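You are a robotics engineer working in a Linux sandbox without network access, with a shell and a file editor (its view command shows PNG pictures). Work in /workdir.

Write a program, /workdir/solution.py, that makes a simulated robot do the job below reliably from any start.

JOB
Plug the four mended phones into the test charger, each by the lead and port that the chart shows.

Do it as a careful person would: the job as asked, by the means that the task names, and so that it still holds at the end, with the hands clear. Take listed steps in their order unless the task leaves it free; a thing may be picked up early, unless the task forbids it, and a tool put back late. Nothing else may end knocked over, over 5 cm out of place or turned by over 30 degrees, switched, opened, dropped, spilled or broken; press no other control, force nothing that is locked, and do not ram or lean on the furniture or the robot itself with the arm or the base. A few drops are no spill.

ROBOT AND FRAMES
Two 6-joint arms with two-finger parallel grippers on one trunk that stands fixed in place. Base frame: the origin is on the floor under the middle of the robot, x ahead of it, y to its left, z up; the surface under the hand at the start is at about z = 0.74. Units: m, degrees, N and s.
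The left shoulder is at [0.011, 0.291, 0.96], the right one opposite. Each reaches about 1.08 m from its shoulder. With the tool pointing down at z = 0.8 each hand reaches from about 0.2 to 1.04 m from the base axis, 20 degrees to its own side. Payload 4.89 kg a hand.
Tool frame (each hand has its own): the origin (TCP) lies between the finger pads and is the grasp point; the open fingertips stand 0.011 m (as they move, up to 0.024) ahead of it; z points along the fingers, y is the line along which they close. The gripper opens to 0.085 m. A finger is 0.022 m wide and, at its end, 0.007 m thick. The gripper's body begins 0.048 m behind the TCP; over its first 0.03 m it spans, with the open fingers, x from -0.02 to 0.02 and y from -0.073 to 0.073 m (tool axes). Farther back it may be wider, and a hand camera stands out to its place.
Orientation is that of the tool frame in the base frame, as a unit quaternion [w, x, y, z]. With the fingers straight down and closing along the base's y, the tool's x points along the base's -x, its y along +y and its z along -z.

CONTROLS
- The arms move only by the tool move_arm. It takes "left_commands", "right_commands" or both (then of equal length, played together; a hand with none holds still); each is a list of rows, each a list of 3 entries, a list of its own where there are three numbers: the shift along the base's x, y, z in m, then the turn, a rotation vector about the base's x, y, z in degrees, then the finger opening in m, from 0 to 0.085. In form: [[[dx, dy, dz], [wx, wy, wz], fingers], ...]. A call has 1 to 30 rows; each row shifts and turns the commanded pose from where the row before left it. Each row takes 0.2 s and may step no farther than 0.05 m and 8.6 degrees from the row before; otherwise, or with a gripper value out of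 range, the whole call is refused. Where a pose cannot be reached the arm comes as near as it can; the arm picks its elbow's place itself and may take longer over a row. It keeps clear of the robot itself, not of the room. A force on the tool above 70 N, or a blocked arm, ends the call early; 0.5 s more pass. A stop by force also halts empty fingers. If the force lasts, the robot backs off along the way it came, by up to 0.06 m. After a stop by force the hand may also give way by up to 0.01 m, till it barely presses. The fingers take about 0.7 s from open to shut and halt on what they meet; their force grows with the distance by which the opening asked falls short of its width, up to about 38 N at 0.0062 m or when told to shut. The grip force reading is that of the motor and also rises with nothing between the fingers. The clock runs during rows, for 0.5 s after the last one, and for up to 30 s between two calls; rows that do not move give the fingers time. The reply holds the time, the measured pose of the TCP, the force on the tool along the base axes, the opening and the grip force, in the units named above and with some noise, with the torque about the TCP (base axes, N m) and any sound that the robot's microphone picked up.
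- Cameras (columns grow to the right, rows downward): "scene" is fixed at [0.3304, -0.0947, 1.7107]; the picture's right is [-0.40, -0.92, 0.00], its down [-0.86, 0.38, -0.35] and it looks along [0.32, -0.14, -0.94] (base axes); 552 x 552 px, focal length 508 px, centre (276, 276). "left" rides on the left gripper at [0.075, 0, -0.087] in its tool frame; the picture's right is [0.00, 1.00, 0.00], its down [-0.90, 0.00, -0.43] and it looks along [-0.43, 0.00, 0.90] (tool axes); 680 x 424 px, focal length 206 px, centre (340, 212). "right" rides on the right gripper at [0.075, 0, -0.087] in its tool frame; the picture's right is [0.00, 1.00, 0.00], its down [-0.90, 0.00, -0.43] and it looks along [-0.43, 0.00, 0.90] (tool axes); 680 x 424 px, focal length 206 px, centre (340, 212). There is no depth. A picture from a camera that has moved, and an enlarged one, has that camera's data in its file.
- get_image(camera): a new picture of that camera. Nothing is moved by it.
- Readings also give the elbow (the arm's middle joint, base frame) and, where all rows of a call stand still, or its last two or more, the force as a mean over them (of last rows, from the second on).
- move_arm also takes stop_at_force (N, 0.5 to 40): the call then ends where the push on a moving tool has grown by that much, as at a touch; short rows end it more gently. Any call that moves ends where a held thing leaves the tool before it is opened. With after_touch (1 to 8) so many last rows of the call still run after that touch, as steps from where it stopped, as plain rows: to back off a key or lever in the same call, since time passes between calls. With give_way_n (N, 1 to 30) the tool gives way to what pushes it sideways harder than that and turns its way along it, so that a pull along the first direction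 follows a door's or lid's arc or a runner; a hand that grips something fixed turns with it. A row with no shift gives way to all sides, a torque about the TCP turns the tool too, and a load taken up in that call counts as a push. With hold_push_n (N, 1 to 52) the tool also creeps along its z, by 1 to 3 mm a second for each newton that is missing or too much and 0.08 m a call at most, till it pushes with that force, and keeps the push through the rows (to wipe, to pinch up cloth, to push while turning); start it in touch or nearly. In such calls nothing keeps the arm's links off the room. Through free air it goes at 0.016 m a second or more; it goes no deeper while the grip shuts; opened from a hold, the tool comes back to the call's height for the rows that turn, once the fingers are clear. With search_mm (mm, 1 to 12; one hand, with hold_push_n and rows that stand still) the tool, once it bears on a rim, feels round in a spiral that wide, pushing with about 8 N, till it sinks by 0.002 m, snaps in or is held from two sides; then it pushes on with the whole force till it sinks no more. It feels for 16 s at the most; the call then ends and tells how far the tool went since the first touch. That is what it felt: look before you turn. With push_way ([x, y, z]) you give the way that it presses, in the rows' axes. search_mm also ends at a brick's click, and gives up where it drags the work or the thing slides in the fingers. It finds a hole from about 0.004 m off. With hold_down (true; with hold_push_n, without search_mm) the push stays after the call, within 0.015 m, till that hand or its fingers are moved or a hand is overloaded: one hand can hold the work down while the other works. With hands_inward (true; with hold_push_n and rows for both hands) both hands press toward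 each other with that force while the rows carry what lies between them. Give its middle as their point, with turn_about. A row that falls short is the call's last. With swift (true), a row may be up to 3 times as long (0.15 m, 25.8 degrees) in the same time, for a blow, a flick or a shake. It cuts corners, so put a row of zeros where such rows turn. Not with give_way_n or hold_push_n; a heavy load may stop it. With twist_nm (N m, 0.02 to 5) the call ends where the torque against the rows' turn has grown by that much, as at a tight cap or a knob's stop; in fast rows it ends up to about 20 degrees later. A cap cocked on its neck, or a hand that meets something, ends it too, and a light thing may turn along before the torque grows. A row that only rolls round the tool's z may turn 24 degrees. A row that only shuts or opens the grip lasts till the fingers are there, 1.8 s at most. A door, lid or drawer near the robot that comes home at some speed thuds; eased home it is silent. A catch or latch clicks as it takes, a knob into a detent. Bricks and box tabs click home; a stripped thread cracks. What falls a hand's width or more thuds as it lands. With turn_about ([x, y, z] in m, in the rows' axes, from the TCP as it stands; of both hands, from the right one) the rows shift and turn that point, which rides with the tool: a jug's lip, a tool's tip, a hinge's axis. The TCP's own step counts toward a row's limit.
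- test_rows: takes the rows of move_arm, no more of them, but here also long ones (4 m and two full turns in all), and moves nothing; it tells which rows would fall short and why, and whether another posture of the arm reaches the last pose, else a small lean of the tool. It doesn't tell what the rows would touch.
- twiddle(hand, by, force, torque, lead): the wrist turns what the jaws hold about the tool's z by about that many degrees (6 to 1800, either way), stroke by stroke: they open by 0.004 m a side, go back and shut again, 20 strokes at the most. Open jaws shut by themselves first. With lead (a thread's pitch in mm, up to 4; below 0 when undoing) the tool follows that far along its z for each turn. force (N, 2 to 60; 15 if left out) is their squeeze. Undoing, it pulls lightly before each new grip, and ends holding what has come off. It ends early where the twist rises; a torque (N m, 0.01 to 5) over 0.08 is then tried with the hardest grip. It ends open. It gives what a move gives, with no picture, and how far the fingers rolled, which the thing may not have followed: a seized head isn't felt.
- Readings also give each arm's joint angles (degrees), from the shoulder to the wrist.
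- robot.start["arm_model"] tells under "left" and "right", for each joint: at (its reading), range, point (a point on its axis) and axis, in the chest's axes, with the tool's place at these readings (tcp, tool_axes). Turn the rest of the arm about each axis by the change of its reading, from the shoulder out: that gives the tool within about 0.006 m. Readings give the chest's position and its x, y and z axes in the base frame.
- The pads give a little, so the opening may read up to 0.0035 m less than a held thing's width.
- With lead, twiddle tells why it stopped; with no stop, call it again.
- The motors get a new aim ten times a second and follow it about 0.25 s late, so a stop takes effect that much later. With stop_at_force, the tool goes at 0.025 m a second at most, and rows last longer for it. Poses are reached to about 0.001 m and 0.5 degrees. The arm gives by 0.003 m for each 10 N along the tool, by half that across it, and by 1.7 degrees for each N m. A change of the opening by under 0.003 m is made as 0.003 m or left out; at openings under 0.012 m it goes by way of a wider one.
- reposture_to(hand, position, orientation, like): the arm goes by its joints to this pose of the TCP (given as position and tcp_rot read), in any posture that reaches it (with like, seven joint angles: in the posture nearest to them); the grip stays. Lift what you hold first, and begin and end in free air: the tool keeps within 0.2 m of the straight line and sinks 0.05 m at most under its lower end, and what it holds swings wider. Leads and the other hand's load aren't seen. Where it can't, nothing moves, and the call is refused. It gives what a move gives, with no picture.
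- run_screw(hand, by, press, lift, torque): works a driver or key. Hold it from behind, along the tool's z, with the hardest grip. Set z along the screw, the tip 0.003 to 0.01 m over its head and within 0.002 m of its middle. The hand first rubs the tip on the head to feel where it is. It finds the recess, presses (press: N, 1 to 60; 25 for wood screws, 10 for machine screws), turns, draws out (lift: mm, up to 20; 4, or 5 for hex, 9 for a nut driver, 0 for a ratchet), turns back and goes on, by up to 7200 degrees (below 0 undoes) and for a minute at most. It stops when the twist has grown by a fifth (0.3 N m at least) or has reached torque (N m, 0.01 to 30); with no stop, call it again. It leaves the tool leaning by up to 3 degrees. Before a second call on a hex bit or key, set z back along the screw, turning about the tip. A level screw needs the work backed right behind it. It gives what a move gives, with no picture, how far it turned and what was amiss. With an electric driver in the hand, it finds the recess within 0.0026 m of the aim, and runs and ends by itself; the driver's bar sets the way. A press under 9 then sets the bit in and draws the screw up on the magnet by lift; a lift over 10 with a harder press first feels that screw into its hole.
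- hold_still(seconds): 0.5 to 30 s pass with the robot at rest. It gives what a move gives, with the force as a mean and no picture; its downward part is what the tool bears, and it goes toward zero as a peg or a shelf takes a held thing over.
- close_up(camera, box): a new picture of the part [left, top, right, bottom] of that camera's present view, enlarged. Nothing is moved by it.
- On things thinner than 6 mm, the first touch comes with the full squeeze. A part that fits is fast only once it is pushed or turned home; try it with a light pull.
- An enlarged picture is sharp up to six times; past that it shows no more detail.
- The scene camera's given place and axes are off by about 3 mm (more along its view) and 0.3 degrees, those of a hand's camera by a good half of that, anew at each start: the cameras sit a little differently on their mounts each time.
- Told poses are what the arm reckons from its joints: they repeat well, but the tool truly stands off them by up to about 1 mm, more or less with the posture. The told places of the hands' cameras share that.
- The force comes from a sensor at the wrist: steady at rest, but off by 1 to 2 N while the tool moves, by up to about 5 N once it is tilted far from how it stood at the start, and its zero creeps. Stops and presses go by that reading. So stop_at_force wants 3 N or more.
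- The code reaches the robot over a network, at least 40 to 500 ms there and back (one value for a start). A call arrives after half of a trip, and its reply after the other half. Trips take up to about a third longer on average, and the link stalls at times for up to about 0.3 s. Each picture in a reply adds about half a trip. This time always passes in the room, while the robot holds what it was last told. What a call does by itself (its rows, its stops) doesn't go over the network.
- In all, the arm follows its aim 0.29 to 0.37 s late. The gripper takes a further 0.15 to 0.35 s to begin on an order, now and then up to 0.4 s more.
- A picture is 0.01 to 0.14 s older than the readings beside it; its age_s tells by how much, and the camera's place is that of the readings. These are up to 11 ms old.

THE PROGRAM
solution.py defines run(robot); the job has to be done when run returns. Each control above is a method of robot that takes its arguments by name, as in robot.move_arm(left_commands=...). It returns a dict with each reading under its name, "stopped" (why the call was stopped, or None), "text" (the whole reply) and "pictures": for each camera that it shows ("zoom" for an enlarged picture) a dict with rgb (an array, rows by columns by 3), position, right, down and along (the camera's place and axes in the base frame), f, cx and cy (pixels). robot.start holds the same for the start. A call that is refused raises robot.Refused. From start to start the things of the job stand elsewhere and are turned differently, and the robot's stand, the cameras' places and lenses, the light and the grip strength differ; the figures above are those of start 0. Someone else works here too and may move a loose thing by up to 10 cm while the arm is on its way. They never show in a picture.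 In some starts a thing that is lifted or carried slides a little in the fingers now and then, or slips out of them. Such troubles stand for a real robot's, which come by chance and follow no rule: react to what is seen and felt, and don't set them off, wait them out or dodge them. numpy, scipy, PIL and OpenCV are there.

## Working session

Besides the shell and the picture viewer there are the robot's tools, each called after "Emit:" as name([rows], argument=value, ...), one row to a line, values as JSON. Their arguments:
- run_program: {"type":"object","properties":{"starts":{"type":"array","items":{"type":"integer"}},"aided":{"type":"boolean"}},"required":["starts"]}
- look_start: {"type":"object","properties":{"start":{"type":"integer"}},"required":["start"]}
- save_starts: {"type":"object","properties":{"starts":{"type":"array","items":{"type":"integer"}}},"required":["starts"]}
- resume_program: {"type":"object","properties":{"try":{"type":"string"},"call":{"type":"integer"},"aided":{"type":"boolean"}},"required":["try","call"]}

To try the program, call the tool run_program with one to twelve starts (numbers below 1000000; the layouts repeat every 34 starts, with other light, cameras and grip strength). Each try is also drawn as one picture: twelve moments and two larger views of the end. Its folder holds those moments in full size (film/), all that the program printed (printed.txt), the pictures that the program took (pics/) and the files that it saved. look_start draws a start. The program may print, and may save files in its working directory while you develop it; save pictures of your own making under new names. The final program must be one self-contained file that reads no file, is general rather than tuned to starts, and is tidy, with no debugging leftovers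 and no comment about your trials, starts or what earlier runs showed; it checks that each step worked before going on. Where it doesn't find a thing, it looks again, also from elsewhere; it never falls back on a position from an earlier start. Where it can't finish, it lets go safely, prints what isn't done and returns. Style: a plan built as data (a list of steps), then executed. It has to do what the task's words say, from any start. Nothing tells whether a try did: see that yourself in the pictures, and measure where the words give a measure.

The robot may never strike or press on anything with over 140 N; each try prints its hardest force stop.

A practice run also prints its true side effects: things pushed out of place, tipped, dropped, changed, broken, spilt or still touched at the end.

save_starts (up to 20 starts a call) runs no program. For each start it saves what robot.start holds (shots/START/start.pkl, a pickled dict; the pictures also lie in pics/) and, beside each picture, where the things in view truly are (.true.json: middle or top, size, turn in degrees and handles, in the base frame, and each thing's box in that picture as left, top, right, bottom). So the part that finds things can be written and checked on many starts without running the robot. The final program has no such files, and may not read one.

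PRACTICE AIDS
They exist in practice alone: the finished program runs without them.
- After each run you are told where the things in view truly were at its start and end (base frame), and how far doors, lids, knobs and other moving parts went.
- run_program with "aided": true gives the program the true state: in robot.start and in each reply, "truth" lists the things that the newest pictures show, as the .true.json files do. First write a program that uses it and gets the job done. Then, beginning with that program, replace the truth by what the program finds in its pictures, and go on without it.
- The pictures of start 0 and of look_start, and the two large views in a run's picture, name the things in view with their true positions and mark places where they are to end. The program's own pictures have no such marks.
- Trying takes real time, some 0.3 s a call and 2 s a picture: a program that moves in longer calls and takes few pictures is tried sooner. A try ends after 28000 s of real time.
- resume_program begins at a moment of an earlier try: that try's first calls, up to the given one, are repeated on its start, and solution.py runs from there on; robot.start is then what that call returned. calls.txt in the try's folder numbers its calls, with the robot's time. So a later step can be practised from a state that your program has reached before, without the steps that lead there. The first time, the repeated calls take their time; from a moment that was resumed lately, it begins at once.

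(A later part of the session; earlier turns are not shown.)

```bash
cd /workdir; cat src/g_job.py
```

```text
# ---------------------------------------------------------------- the job

@dataclass
class Socket:
    """A socket's mouth; shifts tell, for each camera, how to move it so that it sees the mouth there."""
    name: str
    shape: PlugShape
    pose: Pose
    shifts: dict = field(default_factory=dict)

    def plug_pose(self, height):
        """A plug that stands on end with its tip so high over the mouth."""
        return self.pose @ Pose(Z * (height + self.shape.body[0] / 2 + self.shape.tip[0]), turn(Y, 90))

    @property
    def seated(self):
        return self.plug_pose(-self.shape.tip[0])


@dataclass
class Step:
    """Put one end of a lead into a socket; port is where the lead's wide end belongs."""
    lead: str
    socket: Socket
    port: Socket
    done: bool = False
    tries: int = 0
    slant: float = 52

    def __str__(self):
        return f"the {self.lead} lead into {self.socket.name}"


@dataclass
class Survey:
    """A plug, the views that show it, and all leads as balls."""
    plug: Plug
    views: list
    own: tuple
    others: tuple

    def obstacles(self, keep_off=0.004):
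        """The balls of all leads but those of the plug itself, and of its cord within keep_off of it."""
        points, radii = self.own
        outer = Box(self.plug.pose.shifted(-0.008 * self.plug.pose.R[:, 0]), np.add(self.plug.shape.body, [0.016, 0, 0]))
        apart = outer.distance(points) > keep_off
        return np.vstack([points[apart], self.others[0]]), np.r_[radii[apart], self.others[1]]


class Job:
    """The right hand plugs; the left one only lends its camera."""

    def __init__(self, robot):
        self.hand, self.watcher = Arm(robot, "right"), Arm(robot, "left")
        self.charger = self.phones = self.workplace = None

    # ------------------------------------------------------------ looking about

    def near_charger(self, x, y, height):
        return self.charger.place([x, y, height - CHARGER_SIZE[2]])

    def park_watcher(self):
        self.watcher.move(Pose(np.array([0.55, 0.45, 1.1]), tool_frame(-70, 58)), opening=0.02)

    def post_watcher(self):
        """Bring the left camera to where it looks along the rows of sockets."""
        self.watcher.aim_camera(self.near_charger(0.055, 0.33, 0.29), self.charger.R @ tool_frame(-70, 58))

    def rise(self):
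        """Lift the hand over the phones and their cords."""
        if self.hand.pose.p[2] < TABLE_Z + TRAVEL_HEIGHT - 0.01:
            self.hand.shift(Z * (TABLE_Z + TRAVEL_HEIGHT - self.hand.pose.p[2]))

    def look_from(self, place, target, half_height):
        """Look at a point from a place, or from as near to it as the arm reaches."""
        for _ in range(6):
            orientation = tool_frame(0, np.degrees(np.arctan2(target[0] - place[0], place[2] - target[2])) - 6)
            joints = self.hand.model.solve(Pose(place - orientation @ self.hand.camera.p, orientation))
            if joints is not None and joints[2] > 20:
                break
            place = place - [0.025, 0.005, 0]
        self.hand.aim_camera(place, orientation, opening=0.085)
        return self.hand.close_up(target, half_height)

    def find_fixture(self):
        """Find the charger and the phones' sockets, and how the right camera sits on its mount."""
        for place in SEARCH_PLACES:
            self.hand.move(Pose(np.array(place), tool_frame(0, 0)), opening=0.085)
            view = self.hand.picture()
            charger = find_charger(view)
            note("charger", charger and charger.p)  #dbg
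            if charger is None:
                continue
            self.hand.calibration.gains = self.hand.calibration.gains * colour_gains(view, charger)
            target, views = charger.place([0.045, 0, 0.06]), []
            for lean, roll in ((10, -70), (12, 0), (10, 70), (25, 140), (35, 0)):
                orientation = tool_frame(0, lean, roll)
                self.hand.aim_camera(target - orientation @ [-0.027, 0, 0.27], orientation)
                views.append(self.hand.close_up(target, 0.14))
            fixture = adjust_fixture(views, charger, find_phone_sockets(views, charger))
            note("fixture", fixture and (fixture[0].p, heading_of(fixture[0].R[:, 0]), fixture[1], fixture[2]))  #dbg
            colours = fixture and phone_colours(views[-1], *fixture[:2])
            if colours:
                self.charger, places, self.hand.calibration.mount = fixture
                self.phones = dict(zip(colours, places))
                self.workplace = Workplace(self.charger, places)
                return
        raise Trouble("the charger and the phones were not found")

    def find_chart(self):
        for y, height in ((0.05, 0.32), (-0.05, 0.3), (0.12, 0.36), (0.0, 0.4)):
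            self.hand.aim_camera(self.near_charger(-0.22, y, height), tool_frame(0, 62))
            chart = read_chart(self.hand.close_up(self.near_charger(0.22, y + 0.04, 0.18), 0.24), self.charger)
            note("chart", chart)  #dbg
            if chart:
                return chart
        raise Trouble("the chart could not be read")

    def make_plan(self):
        """Two steps for each line of the chart."""
        self.park_watcher()
        self.find_fixture()
        plan = []
        for number, lead, colour in self.find_chart():
            port = Socket(f"port {number}", WIDE, Pose(port_places(self.charger)[number - 1], self.charger.R))
            phone = Socket(f"the {colour} phone", SLIM, Pose(self.phones[colour], self.charger.R))
            plan += [Step(lead, port, port), Step(lead, phone, port)]
        return plan

    def sight(self, arm, socket):
        """Note where a camera, as it stands now, sees a socket."""
        view = arm.close_up(socket.pose.p, 0.03)
        pixel = spot_socket(view, socket.pose, socket.shape)
        if pixel is not None:
            ray = view.rays(pixel)
            socket.shifts[arm.side] = socket.pose.p - view.camera.p - ray * ((socket.pose.p - view.camera.p) @ ray)
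        note("sight", arm.side, socket.name, pixel is not None and 1000 * socket.shifts[arm.side])  #dbg

    def sight_sockets(self, sockets):
        """See each socket with both cameras, from where they will see its plug."""
        self.post_watcher()
        view = self.watcher.picture()
        self.watcher.calibration.gains = self.watcher.calibration.gains * colour_gains(view, self.charger)
        for socket in sockets:
            self.sight(self.watcher, socket)
        self.park_watcher()
        for socket in sorted(sockets, key=lambda socket: (-socket.pose.p[2].round(2), socket.pose.p[1])):
            over = socket.plug_pose(0.07) @ hold_of(socket.shape, socket.shape.leans[0]).inverse()
            if abs(over.p[2] - self.hand.pose.p[2]) > 0.02:
                self.hand.move(Pose(np.r_[over.p[:2], self.hand.pose.p[2]], over.R), opening=0.03)
            self.hand.move(over)
            self.sight(self.hand, socket)
        self.hand.shift(-0.05 * self.charger.R[:, 0])
        self.rise()

    def near_view(self, arm, socket, target):
        """A close view of a plug at a socket, true to where that camera saw the socket."""
        view = arm.close_up(target, 0.035)
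        view.camera = view.camera.shifted(socket.shifts.get(arm.side, 0))
        view.strictness = 0.6 if arm is self.watcher else 0.8
        if arm is self.watcher:
            view.blinds = finger_boxes(self.hand.pose, self.hand.width)[:1]
        return view

    # ------------------------------------------------------------ finding a plug

    def on_bench(self, points):
        """Which points lie where a lead can lie, and not on the chart or the things aside."""
        x, y, _ = np.moveaxis(self.charger.local(points), -1, 0)
        return (x < 0.13) & (x > -0.4) & (y < 0.262) & (y > -0.45)

    def overview(self):
        self.rise()
        return self.look_from(self.near_charger(-0.14, 0, 0.42), self.near_charger(-0.1, 0, 0), 0.2)

    def bench_places(self, view, mask):
        places = view.on_plane(np.argwhere(mask)[:, ::-1], self.workplace.table * Z)
        return places[self.on_bench(places)]

    def next_step(self, plan, overview):
        """The rest of a lead that is begun, else the wide end of the lead that lies uppermost."""
        def burden(step):
            pixel_size = overview.pixel_size(self.near_charger(-0.1, 0, 0))
            covered = len(self.bench_places(overview, covered_parts(overview, step.lead, pixel_size)))
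            return step.tries // 3, step.socket.shape is WIDE, round(covered * pixel_size ** 2 / 4e-5), -step.port.pose.p[1]

        plugged = [step.socket for step in plan if step.done]
        ready = [step for step in plan if not step.done and step.tries < MOST_TRIES
                 and (step.socket is step.port or any(step.port is socket for socket in plugged))]
        note("burdens", [(step.lead, burden(step)[:3]) for step in ready])  #dbg
        return min(ready, key=burden, default=None)

    def where_to_look(self, step, overview):
        """The middle of the loose plugs of a lead, else of the whole lead, and how far to look about it."""
        pixel_size = overview.pixel_size(self.near_charger(-0.1, 0, 0))
        places = self.bench_places(overview, thickness_map(overview, step.lead, pixel_size) > 0.0033 / pixel_size)
        if step.socket is not step.port:
            plugged = overview.on_plane(overview.project(step.port.seated.p), self.workplace.table * Z)
            places = places[np.linalg.norm(places - plugged, axis=1) > 0.03]
        if len(places) < 5 or step.tries % 3 == 2:
            places = self.bench_places(overview, overview.masks[step.lead])
        if len(places) < 5:
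            raise Trouble("the lead is not to be seen")
        low, high = places.min(axis=0), places.max(axis=0)
        return (low + high) / 2, max(((high - low) / 2).max() + 0.05, 0.09)

    def survey(self, step, overview):
        """Look at a lead from three sides and find the plug for a step."""
        focus, half = self.where_to_look(step, overview)
        middle = np.clip(self.charger.local(focus)[1], -0.05, 0.08)
        views = [self.look_from(self.near_charger(x, middle + y, 0.35), focus, half)
                 for x, y in SURVEY_PLACES[step.tries % len(SURVEY_PLACES)]]
        balls = {}
        for lead in LEAD_COLOURS:
            points, radii = lead_points(views, lead, focus)
            balls[lead] = points[self.on_bench(points)], radii[self.on_bench(points)]
        own, shape = balls.pop(step.lead), step.socket.shape
        keep("survey", (step.lead, shape.name, views, focus))  #dbg
        plugs = []
        for spot in thick_spots(*own)[:4]:
            if shape is SLIM and np.linalg.norm(spot - step.port.seated.p) < 0.02:
                continue
            plug = plug_at(views, step.lead, shape, own[0], spot)
            rival = plug_at(views, step.lead, SLIM, own[0], spot).misfit if shape is WIDE else 1.0
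            note("  spot", spot, round(plug.misfit, 2), round(rival, 2), tell(plug))  #dbg
            if plug.misfit < min(rival, 0.35) and sum(view.shows(plug.pose.p, 0.02 / view.pixel_size(spot)) for view in views) > 1:
                plugs.append(plug)
        if not plugs:
            raise Trouble("its plug is not to be seen")
        others = tuple(np.concatenate(part) for part in zip(*balls.values()))
        return Survey(min(plugs, key=lambda plug: plug.misfit), views, own, others)

    # ------------------------------------------------------------ taking and laying down

    def hover_over(self, grasp):
        hover = grasp.backed_off(HOVER)
        short_of_limit = hover.R @ turn(Z, -0.1 * self.hand.model.solve(grasp.pose)[5])
        self.hand.move(Pose(np.r_[hover.p[:2], TABLE_Z + TRAVEL_HEIGHT], short_of_limit), opening=grasp.opening)
        self.hand.move(hover)

    def close_on(self, grasp):
        """Go down gently about a thing, and shut the fingers."""
        self.hand.move(grasp.backed_off(0.02), speed=0.12, opening=grasp.opening)
        low = lowest_fingertip(grasp.pose, grasp.opening) < self.workplace.table + 0.001
        if self.hand.feel(grasp.pose.p - self.hand.pose.p - 0.002 * low * Z, 4, 0.008):
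            if self.hand.pose.p[2] > grasp.pose.p[2] + 0.003:
                note("  early", self.hand.pose.p - grasp.pose.p)  #dbg
                self.hand.shift(-0.05 * grasp.pose.R[:, 2], speed=0.08)
                raise Trouble("the fingers came down on something")
            self.hand.play([(0.0006 * Z, np.zeros(3))])
        self.hand.grip(0.0)
        note("  closed", self.hand.width, 1000 * (self.hand.pose.p - grasp.pose.p))  #dbg
        if abs(self.hand.width - grasp.width) > 0.0022:
            self.let_go()
            raise Trouble("the fingers did not get what they were to take")

    def let_go(self):
        """Open a little and draw the fingers back along themselves."""
        self.hand.grip(min(self.hand.width + 0.01, 0.085))
        self.hand.shift(-0.05 * self.hand.pose.R[:, 2], speed=0.08)

    def take(self, step, survey, grasp):
        """Take a plug, if it still lies there; give its pose in the tool's frame."""
        plug = survey.plug
        self.hover_over(grasp)
        view = self.hand.close_up(plug.pose.p, 0.04)
        again = fit_plug(survey.views + [view], step.lead, plug.shape, plug.pose, bands=(0.002, 0.001))
        misfit = outline_misfit([view], step.lead, plug.shape, again.pose)[0]
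        show("hover", [view], step.lead, again); note("  hover", round(misfit, 2), tell(again))  #dbg
        if misfit > 0.35:
            raise Trouble("the plug no longer lies where it was seen")
        grasp.pose = grasp.pose.shifted(again.pose.p - plug.pose.p)
        self.close_on(grasp)
        hold = self.hand.pose.inverse() @ again.pose
        along = unit(hold.R[:, 0] * [1, 0, 1])
        return Pose(hold.p * [1, 0, 1], np.column_stack([along, Y, np.cross(along, Y)]))

    def free_place(self, step, survey, overview):
        """A place on the bench with room about a plug; a slim one is to lie with its cord drawn out."""
        if step.socket is step.port:
            taken = np.vstack([self.bench_places(overview, overview.other_leads(step.lead)), survey.obstacles(0.02)[0]])
            places = [(Pose(self.near_charger(x, y, 0), self.charger.R), 0.03 * abs(y - self.charger.local(survey.plug.pose.p)[1]))
                      for x, y in product((-0.07, -0.1, -0.13), np.arange(-0.26, 0.19, 0.02))]
        else:
            taken = self.bench_places(overview, overview.other_leads(step.lead))
            foot = step.port.pose.shifted(-CHARGER_SIZE[2] * Z)
            places = [(foot @ Pose(np.zeros(3), turn(Z, 180 + side)) @ Pose(reach * X, np.eye(3)),
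                       0.0003 * abs(side) + 0.1 * (0.21 - reach)) for side, reach in product(range(-40, 41, 5), (0.21, 0.185, 0.16))]
        tree = cKDTree(np.vstack([taken, [9, 9, 9]])[:, :2])

        def cost(entry):
            place, extra = entry
            return extra - min(tree.query(place.place([[-0.012, 0, 0], [0.008, 0, 0]])[:, :2])[0].min(), 0.024)

        return min(places, key=cost)[0]

    def lay_out(self, step, survey, overview):
        """Move a plug that cannot be taken as it lies to a free place, and tip it over if it is on edge."""
        plug, table, model = survey.plug, self.workplace.table, self.hand.model
        width = plug.shape.body[2 if plug.on_edge else 1]
        grasp = best_grasp(pinches(plug.pose.p, plug.pose.R[:, 0], width, table, 0), model, self.workplace, *survey.obstacles())
        slant = step.slant if grasp and plug.on_edge else 0
        for cord_grasp in cord_grasps(plug, *survey.own, table) if grasp is None else ():
            near = np.linalg.norm(survey.own[0] - cord_grasp.pose.place([0, 0, FINGER_REACH]), axis=1) < 0.022
            near &= survey.own[1] < 0.0028
            rest = np.vstack([survey.own[0][~near], survey.others[0]]), np.r_[survey.own[1][~near], survey.others[1]]
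            grasp = grasp or best_grasp([cord_grasp], model, self.workplace, *rest)
        if grasp is None:
            raise Trouble("the lead cannot be taken as it lies")
        place = self.free_place(step, survey, overview)
        note("  lay_out", grasp.width, round(grasp.cost, 1), slant, step.port.pose.local(place.p))  #dbg
        self.hover_over(grasp)
        self.close_on(grasp)
        hold = self.hand.pose.inverse() @ Pose(plug.pose.p, turn(Z, heading_of(plug.pose.R[:, 0])))
        tool = place @ Pose(np.zeros(3), turn(X, slant)) @ hold.inverse()
        tool = tool.shifted(Z * (table + 0.001 - lowest_fingertip(tool, grasp.width + 0.01)))
        step.slant = -step.slant if slant else step.slant
        try:
            self.hand.shift(0.05 * Z, speed=0.08)
            self.hand.move(tool.shifted(0.04 * Z), speed=0.08)
            self.hand.move(tool.shifted(0.006 * Z), speed=0.08)
            self.hand.feel(-0.006 * Z, 4, 0.01)
        finally:
            self.let_go()

    def check_grip(self, shape):
        if abs(self.hand.width - shape.body[1]) > 0.003:
            raise Trouble("the plug slipped out of the fingers")

    def way_to_socket(self, step, hold):
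        """The tool's poses from over a taken plug to over its socket."""
        over = step.socket.plug_pose(INSPECTION_HEIGHT) @ hold.inverse()
        start, table = self.hand.pose, self.workplace.table

        def at(x, y, height, orientation):
            return Pose(np.r_[step.socket.pose.place([x, y, 0])[:2], table + height], orientation)

        if step.socket is step.port:
            return [start.shifted(0.12 * Z), at(-0.19, 0.05, TRAVEL_HEIGHT, start.R), at(-0.19, 0.05, TRAVEL_HEIGHT, over.R),
                    at(-0.19, 0.05, over.p[2] - table, over.R), over]
        between = step.socket.pose.local(step.port.pose.p)[1] / 2
        return [start.shifted(0.06 * Z), at(-0.14, between, 0.18, start.R), at(-0.14, between, 0.2, over.R),
                at(-0.07, 0, over.p[2] - table, over.R), over]

    # ------------------------------------------------------------ plugging

    def inspect(self, step, hold):
        """How the plug sits in the fingers, by both cameras; a small tilt is not believed."""
        shape = step.socket.shape
        views = [self.near_view(arm, step.socket, (self.hand.pose @ hold).p) for arm in (self.hand, self.watcher)]
        tool = self.hand.pose_in(views[0])
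        guess = tool @ hold
        keep("inspect", (step.lead, shape.name, views, guess, tool))  #dbg
        plug = fit_plug(views, step.lead, shape, guess, freedom=HELD)
        note("  tilt", turn_between(guess.R, plug.pose.R).round(1))  #dbg
        if np.linalg.norm(turn_between(guess.R, plug.pose.R)) < 7.5:
            plug = fit_plug(views, step.lead, shape, guess, freedom=HELD * [1, 1, 1, 1, 0.05, 1])
        misfits = outline_misfit(views, step.lead, shape, plug.pose)
        show("inspect", views, step.lead, plug); note("  inspect", misfits.round(2), (1000 * guess.local(plug.pose.p)).round(1), turn_between(guess.R, plug.pose.R).round(1), tell(plug).split("|")[-1])  #dbg
        if not misfits[0] < 0.3:
            raise Trouble("the plug is not to be seen in the fingers")
        return tool.inverse() @ plug.pose

    def line_up(self, step, hold):
        """Stand the plug upright over its socket; give its pose in the tool's frame."""
        for _ in range(3):
            self.check_grip(step.socket.shape)
            hold = self.inspect(step, hold)
            home = step.socket.seated @ hold.inverse()
            joints = self.hand.model.solve(home)
            if joints is None or self.workplace.clearance(self.hand.model, home, joints, self.hand.width) < -0.003:
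                note("  askew", joints is not None and self.workplace.clearance(self.hand.model, home, joints, self.hand.width))  #dbg
                raise Trouble("the plug sits askew in the fingers")
            over = step.socket.plug_pose(INSPECTION_HEIGHT) @ hold.inverse()
            if np.linalg.norm(turn_between(self.hand.pose.R, over.R)) < 5:
                break
            self.hand.move(over, speed=0.08)
        return hold

    def depth(self, socket, hold):
        """How far the held plug's tip is below a socket's mouth."""
        return socket.plug_pose(0).p[2] - (self.hand.pose @ hold).p[2]

    def push(self, socket, hold, force):
        """Push the plug down; tell whether it snapped home."""
        self.hand.feel(-Z * (socket.shape.tip[0] - self.depth(socket, hold) + force / 1200), force, 0.006)
        note("  push", force, (1000 * socket.plug_pose(0).local((self.hand.pose @ hold).p)).round(1), self.hand.reading.get("heard"), self.hand.width)  #dbg
        return self.hand.heard("snap")

    def push_home(self, step, hold):
        """Try the socket's middle, then places about it, till the plug goes in."""
        socket = step.socket
        for offsets in PROBES:
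            hold = self.line_up(step, hold)
            self.hand.settle(socket.plug_pose(0.003) @ hold.inverse())
            for aside in np.diff(offsets, axis=0, prepend=0):
                if aside.any():
                    self.hand.nudge(socket.pose.R @ [*aside, 0])
                if self.push(socket, hold, 20):
                    return
                if self.depth(socket, hold) > 0.0014 and (self.push(socket, hold, 34) or self.depth(socket, hold) > 0.0045):
                    return
                self.hand.nudge(Z * (self.depth(socket, hold) + 0.003))
            self.hand.move(socket.plug_pose(INSPECTION_HEIGHT) @ hold.inverse(), speed=0.05)
        raise Trouble("the plug does not go in")

    def is_seated(self, step):
        socket = step.socket
        views = [self.near_view(arm, socket, socket.seated.p) for arm in (self.hand, self.watcher)]
        plug = fit_plug(views, step.lead, socket.shape, socket.seated, bands=(0.003, 0.001))
        show("seated", views, step.lead, plug); note("  seated", round(plug.misfit, 2), 1000 * socket.seated.local(plug.pose.p))  #dbg
        return plug.misfit < 0.4 and np.linalg.norm(plug.pose.p - socket.seated.p) < 0.003

    def plug_in(self, step, overview):
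        survey = self.survey(step, overview)
        show("survey", survey.views, step.lead, survey.plug)  #dbg
        grasp = best_grasp(plugging_grasps(survey.plug, self.workplace.table), self.hand.model, self.workplace, *survey.obstacles())
        note("  grasp", grasp and (round(grasp.cost, 1), grasp.opening))  #dbg
        if grasp is None:
            return self.lay_out(step, survey, overview)
        hold = self.take(step, survey, grasp)
        way = [self.hand.pose.shifted(0.002 * Z)]
        try:
            for pose in self.way_to_socket(step, hold):
                self.hand.move(pose, speed=0.12)
                way.append(pose)
                self.check_grip(step.socket.shape)
            self.post_watcher()
            self.push_home(step, hold)
        except Trouble:
            self.park_watcher()
            for pose in reversed(way):
                self.hand.move(pose, speed=0.12)
            self.let_go()
            raise
        self.let_go()
        step.done = self.is_seated(step)
        self.park_watcher()
        self.hand.shift(-0.08 * self.charger.R[:, 0])

    def carry_out(self, plan):
        self.sight_sockets([step.socket for step in plan])
        for _ in range(MOST_TRIES * len(plan)):
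            overview = self.overview()
            step = self.next_step(plan, overview)
            if step is None:
                return
            note("STEP", step, step.tries, clock(self.hand))  #dbg
            try:
                self.plug_in(step, overview)
            except Trouble as trouble:
                print(f"{step}: {trouble}")  #dbg
                note("  TROUBLE", trouble)  #dbg
            step.tries += 1


def run(robot):
    robot = watched(robot)  #dbg
    job = Job(robot)
    try:
        plan = job.make_plan()
        job.carry_out(plan)
    except Trouble as trouble:
        print(f"Not done: {trouble}.")
        return
    for step in plan:
        if not step.done:
            print(f"Not done: {step}.")
```

```bash
cd /workdir; cat src/c_fixture.py src/d_leads.py
```

```text
# ---------------------------------------------------------------- charger, phones and chart

def charger_pattern(step):
    """The charger's top as a grey picture on the grid of plane_grid, about the ports' middle."""
    fine = 0.00025
    half = np.array([0.0255, 0.093])
    canvas = np.zeros((2 * np.round(half / fine) + 1).astype(int), np.uint8)

    def pixel(x, y):
        return int((half[1] - y) / fine), int((half[0] - x) / fine)

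    for number in range(1, 5):
        y = (2.5 - number) * PORT_PITCH
        cv2.rectangle(canvas, pixel(0.0032, y + 0.007), pixel(-0.0032, y - 0.007), 90, 3)
        cv2.putText(canvas, str(number), pixel(-0.023, y + 0.0065), cv2.FONT_HERSHEY_SIMPLEX, 2.55, 255, 11)
    pattern = cv2.GaussianBlur(canvas[::-1, ::-1].astype(np.float32), (0, 0), step / fine)
    skip = round(step / fine)
    return pattern[::skip, ::skip]


def find_charger(view):
    """The middle of the row of ports, x away from the numbers; None where it is not in view."""
    step = 0.0015
    pattern = charger_pattern(step)
    rows, columns = np.array(pattern.shape) // 2
    middle = view.on_plane(np.array(view.rgb.shape[1::-1]) * [0.5, 0.4], (TABLE_Z + CHARGER_SIZE[2]) * Z)
    whiteness = view.rgb.min(axis=2).astype(np.float32)
    best, best_score = None, 0.7
    for yaw in range(-45, 46, 3):
        frame = Pose(middle, turn(Z, yaw))
        grid = plane_grid(frame, 0.3, 0.42, step)
        score = cv2.matchTemplate(view.sample(whiteness, grid), pattern[:-4], cv2.TM_CCOEFF_NORMED)
        place, height = peak(score, grid[rows:, columns:])
        if height > best_score:
            best, best_score = Pose(place, frame.R), height
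    return best


def socket_contrasts(view, grid, shape, step):
    """For each grid point as a socket's middle: by how much each side of the rim outshines the hole."""
    half = np.array(shape.hole) / 2
    offsets = plane_grid(Pose(np.zeros(3), np.eye(3)), *(half + 0.002), step)[..., :2]
    beyond = np.abs(offsets) - half
    image = view.sample(view.grey, grid)

    def band(middle, side):
        weight = np.exp(-0.5 * ((beyond.max(axis=-1) - middle) / 0.0003) ** 2) * side
        return cv2.filter2D(image, -1, (weight / weight.sum()).astype(np.float32))

    contrasts = []
    for axis in (0, 1):
        for sign in (-1, 1):
            side = (np.argmax(beyond, axis=-1) == axis) & (sign * offsets[..., axis] > 0)
            rim, hole = band(0.0005, side), band(-0.0008, side)
            contrasts.append(np.maximum(rim - hole, 0) / (rim + hole + 30))
    return np.array(contrasts)


def socket_score(view, grid, shape, step):
    return np.prod(socket_contrasts(view, grid, shape, step), axis=0) ** 0.25


def spot_socket(view, guess, shape, reach=0.005):
    """The pixel of the socket that lies within reach of a guessed pose, or None."""
    if not view.shows(guess.p, margin=15) or unit(view.camera.p - guess.p)[2] < 0.2:
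        return None
    step = 0.0002
    border = round(0.009 / step)
    grid = plane_grid(guess, reach + 0.009, reach + 0.009, step)
    score = socket_score(view, grid, shape, step)[border:-border, border:-border]
    place, height = peak(score, grid[border:-border, border:-border])
    inside = np.abs(guess.local(place)).max() < reach - 2 * step
    return view.project(place) if height > 0.06 and inside else None


def find_phone_sockets(views, charger):
    """The row of four sockets that the views show at the height of a phone's top, from left to right."""
    step = 0.0005
    middle = Pose(charger.place([0.09, 0, PHONE_TOP - CHARGER_SIZE[2]]), charger.R)
    grid = plane_grid(middle, 0.06, 0.22, step)
    total = sum(np.minimum(ndimage.maximum_filter(socket_score(view, grid, SLIM, step), size=13), 0.2) for view in views)
    total = cv2.GaussianBlur(total, (0, 0), 2)
    pitch = round(RACK_PITCH / step)
    width = total.shape[1] - 3 * pitch
    rightmost, _ = peak(sum(np.sqrt(total[:, slot * pitch:slot * pitch + width]) for slot in range(4)), grid)
    return np.array([rightmost + slot * RACK_PITCH * charger.R[:, 1] for slot in (3, 2, 1, 0)])


def port_places(charger):
    return charger.place([[0, (2.5 - number) * PORT_PITCH, 0] for number in range(1, 5)])


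def adjust_fixture(views, charger, phones):
    """Fit the charger, the phones' sockets and the camera's mount to the sockets in all views."""
    mount = np.zeros(6)
    for reach in (0.007, 0.003):
        sightings = []
        for view in views:
            view.camera = view.told.nudged(mount)
            for index, place in enumerate([*port_places(charger), *phones]):
                pixel = spot_socket(view, Pose(place, charger.R), WIDE if index < 4 else SLIM, reach)
                if pixel is not None:
                    sightings.append((view, index, pixel))
        if np.bincount([index for _, index, _ in sightings], minlength=8).min() < 2:
            return None

        def unpack(v):
            moved = charger.nudged([*v[6:9], 0, 0, v[9]])
            rise = moved.p[2] + PHONE_TOP - CHARGER_SIZE[2] + v[10] / 1000
            return moved, np.column_stack([np.array(phones)[:, :2] + v[11:19].reshape(4, 2) / 1000, np.full(4, rise)])

        def misses(v):
            moved, tops = unpack(v)
            places = np.vstack([port_places(moved), tops])
            for view, slip in zip(views, v[19:].reshape(-1, 3)):
                view.camera = view.told.nudged(v[:6]).shifted(slip / 1000)
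            seen = [(view.project(places[index]) - pixel) / 0.35 for view, index, pixel in sightings]
            return np.concatenate([*seen, v[:3] / 2.0, v[3:6] / 0.25, v[10:11] / 0.7, v[19:] / 0.3])

        fit = least_squares(misses, np.r_[mount, np.zeros(13 + 3 * len(views))], loss="soft_l1", diff_step=1e-3)
        mount = fit.x[:6]
        charger, phones = unpack(fit.x)
    if np.median(np.abs(fit.fun[:2 * len(sightings)])) > 2.5:
        return None
    for view in views:
        view.camera = view.told.nudged(mount)
    return charger, phones, mount


def colour_gains(view, charger):
    """The gains that make the table in front of the charger grey."""
    grid = plane_grid(Pose(charger.place([-0.14, 0, -CHARGER_SIZE[2]]), charger.R), 0.1, 0.2, 0.005)
    table = np.median(view.sample(view.rgb, grid)[view.shows(grid)], axis=0)
    return table.mean() / table


def name_colours(samples):
    """Give each of four sampled colours the name of another phone."""
    shares = np.array(samples) / np.max(np.min(samples, axis=1))

    def misses(names):
        return np.linalg.norm(shares - [PHONE_COLOURS[name] for name in names], axis=1)

    names = min(permutations(PHONE_COLOURS), key=lambda names: np.sum(misses(names) ** 2))
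    return names if misses(names).max() < 0.35 else None


def phone_colours(view, charger, sockets):
    """The colours of the phones under these sockets, from the strip over their labels."""
    faces = [Pose(socket - charger.R @ [PHONE_SIZE[0] / 2, 0, 0.014], charger.R @ turn(Y, 90)) for socket in sockets]
    return name_colours([np.median(view.sample(view.rgb, plane_grid(face, 0.006, 0.024, 0.002)), axis=(0, 1))
                         for face in faces])


def chart_bar(view, colour, charger):
    """The end pixels, port's end first, of the long straight bar of this colour behind the phones."""
    count, labels = cv2.connectedComponents(view.masks[colour].astype(np.uint8))
    best = None
    for label in range(1, count):
        pixels = np.argwhere(labels == label)[:, ::-1].astype(float)
        if len(pixels) < 100:
            continue
        middle = pixels.mean(axis=0)
        _, spread, axes = np.linalg.svd(pixels - middle, full_matrices=False)
        along = (pixels - middle) @ axes[0]
        ends = middle + np.outer([along.min(), along.max()], axes[0])
        places = charger.local(view.on_plane(ends, charger.place([0.25, 0, 0]), charger.R[:, 0]))
        length = abs(places[0, 1] - places[1, 1])
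        if spread[0] > 8 * spread[1] and length > 0.1 and places[:, 2].min() > 0 and (best is None or length > best[0]):
            best = length, ends[np.argsort(-places[:, 1])], places[:, 2].mean()
    return best and best[1:]


def read_chart(view, charger):
    """The chart's lines as (port, lead, phone); its ports are numbered from the top down."""
    bars = {colour: chart_bar(view, colour, charger) for colour in LEAD_COLOURS}
    if not all(bars.values()):
        return None
    leads = sorted(bars, key=lambda colour: -bars[colour][1])
    icons = []
    for lead in leads:
        start, end = bars[lead][0]
        middle = end + 0.05 * (end - start)
        icons.append(np.median(cv2.getRectSubPix(view.rgb, (5, 5), tuple(middle)), axis=(0, 1)))
    phones = name_colours(icons)
    return phones and list(zip(range(1, 5), leads, phones))


# ---------------------------------------------------------------- leads and plugs

@dataclass
class Plug:
    """A plug as seen; misfit is the share of its outline that the pictures contradict."""
    shape: PlugShape
    pose: Pose
    misfit: float

    @property
    def on_edge(self):
        return abs(self.pose.R[2, 1]) > 0.6

    @property
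    def tip(self):
        return self.pose.place([self.shape.body[0] / 2 + self.shape.tip[0], 0, 0])


def covered_parts(view, colour, pixel_size):
    """The pixels where other leads cross over this one."""
    closed = cv2.morphologyEx(view.masks[colour].astype(np.uint8), cv2.MORPH_CLOSE, disc(0.005 / pixel_size))
    return (closed > 0) & view.other_leads(colour)


def thickness_map(view, colour, pixel_size):
    """For each pixel, how many pixels it lies inside the lead's outline."""
    whole = view.masks[colour] | covered_parts(view, colour, pixel_size)
    whole = cv2.morphologyEx(whole.astype(np.uint8), cv2.MORPH_CLOSE, disc(1))
    return cv2.distanceTransform(whole, cv2.DIST_L2, cv2.DIST_MASK_PRECISE)


def lead_points(views, colour, focus):
    """Points along a lead's middle, each with the radius of the ball that fits there in all views."""
    maps = [thickness_map(view, colour, view.pixel_size(focus)) for view in views]
    heights = np.arange(TABLE_Z, TABLE_Z + 0.25, 0.0015)
    found = []
    for view, thickness in zip(views, maps):
        ridge = (thickness >= ndimage.maximum_filter(thickness, 3) - 0.5) & (thickness > 1)
        pixels = np.argwhere(ridge)[:, ::-1]
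        pixels = pixels[::1 + len(pixels) // 1500]
        if len(pixels) == 0:
            return np.zeros((0, 3)), np.zeros(0)
        rays = view.rays(pixels)
        along = view.camera.p + rays[:, None] * ((heights - view.camera.p[2]) / rays[:, 2:])[..., None]
        radii = np.array([other.sample(inside, along) * other.pixel_size(along) for other, inside in zip(views, maps)])
        best = np.argmax(radii.min(axis=0) + 0.1 * radii.mean(axis=0), axis=1)
        index = np.arange(len(pixels))
        found.append(np.column_stack([along[index, best], radii.min(axis=0)[index, best]]))
    found = np.vstack(found)
    found = found[found[:, 3] > 0.0009]
    found = found[cKDTree(found[:, :3]).query_ball_point(found[:, :3], 0.0028, return_length=True) > 3]
    return found[:, :3], found[:, 3]


def thick_spots(points, radii):
    """The middles of the places where a lead is thick enough to be a plug, the thickest first."""
    spots = []
    for index in np.argsort(-radii):
        if radii[index] < 0.003:
            break
        if all(np.linalg.norm(points[index] - spot) > 0.016 for spot in spots):
            near = (np.linalg.norm(points - points[index], axis=1) < 0.012) & (radii > 0.8 * radii[index])
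            spots.append(points[near].mean(axis=0))
    return spots


def ray_gaps(origin, rays, half, rounding):
    """By how much rays miss a rounded box, all in the box's frame; negative where they hit it."""
    core = np.asarray(half) - rounding
    gaps = [(np.abs(origin[j] * rays[:, k] - origin[k] * rays[:, j]) - core[j] * np.abs(rays[:, k])
             - core[k] * np.abs(rays[:, j])) / (np.hypot(rays[:, j], rays[:, k]) + 1e-9)
            for j, k in ((1, 2), (2, 0), (0, 1))]
    return np.max(gaps, axis=0) - rounding


def outline_gaps(shape, pose, view, rays):
    """By how much a view's rays miss the coloured part of a plug: its body and its sleeve."""
    origin, rays = pose.local(view.camera.p), rays @ pose.R
    body = ray_gaps(origin, rays, np.divide(shape.body, 2), shape.rounding)
    sleeve = ray_gaps(origin + shape.body[0] / 2 * X, rays, (shape.sleeve + 0.001, 0.0025, 0.0025), 0.0024)
    return np.minimum(body, sleeve)


def plug_pixels(view, colour, shape, pose, stray):
    """A view's rays about a plug, and how far each shows the lead's colour.

    Left out are hidden rays, and those of a cord that runs on farther than stray from the plug.
    """
    size = view.pixel_size(pose.p)
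    stride = max(1, int(0.0004 / size))
    offsets = stride * np.arange(-round(0.028 / size / stride), round(0.028 / size / stride) + 1)
    pixels = np.stack(np.meshgrid(offsets, offsets), axis=-1) + view.project(pose.p).round().astype(int)
    within = np.clip(pixels, 0, np.array(view.rgb.shape[1::-1]) - 1)
    columns, rows = within[..., 0], within[..., 1]
    rays = view.rays(pixels.reshape(-1, 2))
    share = cv2.GaussianBlur(view.masks[colour].astype(np.float32), (0, 0), 0.7 * stride)[rows, columns]
    cord = (share > 0.5) & (outline_gaps(shape, pose, view, rays).reshape(share.shape) > stray)
    cord = ndimage.distance_transform_edt(~cord) * size * stride < stray + 0.001 if cord.any() else cord
    others = cv2.dilate(view.other_leads(colour).astype(np.uint8), disc(1))[rows, columns] > 0
    seen = (np.all(within == pixels, axis=-1) & ~others & ~(cord & (share > 0.1))).ravel()
    blinds = list(view.blinds)
    if pose.local(view.camera.p)[0] > shape.body[0] / 2:
        blinds.append(Box(pose.shifted(pose.R[:, 0] * (shape.body[0] + shape.tip[0]) / 2), np.array(shape.tip)))
    for box in blinds:
        seen &= ray_gaps(box.pose.local(view.camera.p), rays @ box.pose.R, box.size / 2, 0) > 0.0005
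    return rays[seen], share.ravel()[seen]


def outline_misfit(views, colour, shape, pose):
    """The share of a plug's outline that each view contradicts; nan where it is hidden."""
    shares = []
    for view in views:
        rays, share = plug_pixels(view, colour, shape, pose, stray=np.inf)
        gaps = outline_gaps(shape, pose, view, rays)
        inside, near = gaps < 0, gaps < 0.0025
        shares.append(np.sum((inside != (share > 0.5)) & near) / inside.sum() if inside.sum() > 40 else np.nan)
    return np.array(shares)


def fit_plug(views, colour, shape, guess, bands=(0.005, 0.002, 0.001), freedom=LOOSE):
    """Move a plug from a guessed pose till its outline agrees with all views."""
    change = np.zeros(6)
    for band in bands:
        pose, samples = guess.nudged(change), []
        for view in views:
            rays, share = plug_pixels(view, colour, shape, pose, stray=band + 0.0007)
            near = np.flatnonzero(np.abs(outline_gaps(shape, pose, view, rays)) < band + view.pixel_size(pose.p))
            near = near[::1 + len(near) // 1200]
            samples.append((view, rays[near], share[near], max(band / 6, 0.5 * view.pixel_size(pose.p))))

        def misses(change):
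            moved = guess.nudged(change)
            return np.concatenate([change / freedom, *(
                expit(-outline_gaps(shape, moved, view, rays) / soft) - share for view, rays, share, soft in samples)])

        change = least_squares(misses, change, x_scale=np.minimum(freedom, 5), max_nfev=15, ftol=1e-4).x
    pose = guess.nudged(change)
    misfits = outline_misfit(views, colour, shape, pose)
    return Plug(shape, pose, float(np.nanmean(misfits)) if np.isfinite(misfits).any() else 1.0)


def plug_at(views, colour, shape, points, spot):
    """The plug of this shape that best explains a thick spot of a lead."""
    distance = np.linalg.norm(points - spot, axis=1)
    axis = np.linalg.svd(points[distance < 0.022] - spot, full_matrices=False)[2][0]
    behind = (points[(distance > 0.014) & (distance < 0.03)] - spot) @ axis
    axis = -axis if np.sum(np.sign(behind)) > 0 else axis
    across = unit(np.cross(Z + 0.01 * X, axis))
    rough = [fit_plug(views, colour, shape, Pose(spot, np.column_stack(
        [way * axis, way * across, np.cross(axis, across)]) @ turn(X, roll)), bands=(0.005,))
        for way, roll in ((1, 0), (1, 60), (1, -60), (-1, 0))]
    rough.sort(key=lambda plug: plug.misfit)
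    return min((fit_plug(views, colour, shape, plug.pose, bands=(0.002, 0.001)) for plug in rough[:2]),
               key=lambda plug: plug.misfit)
```

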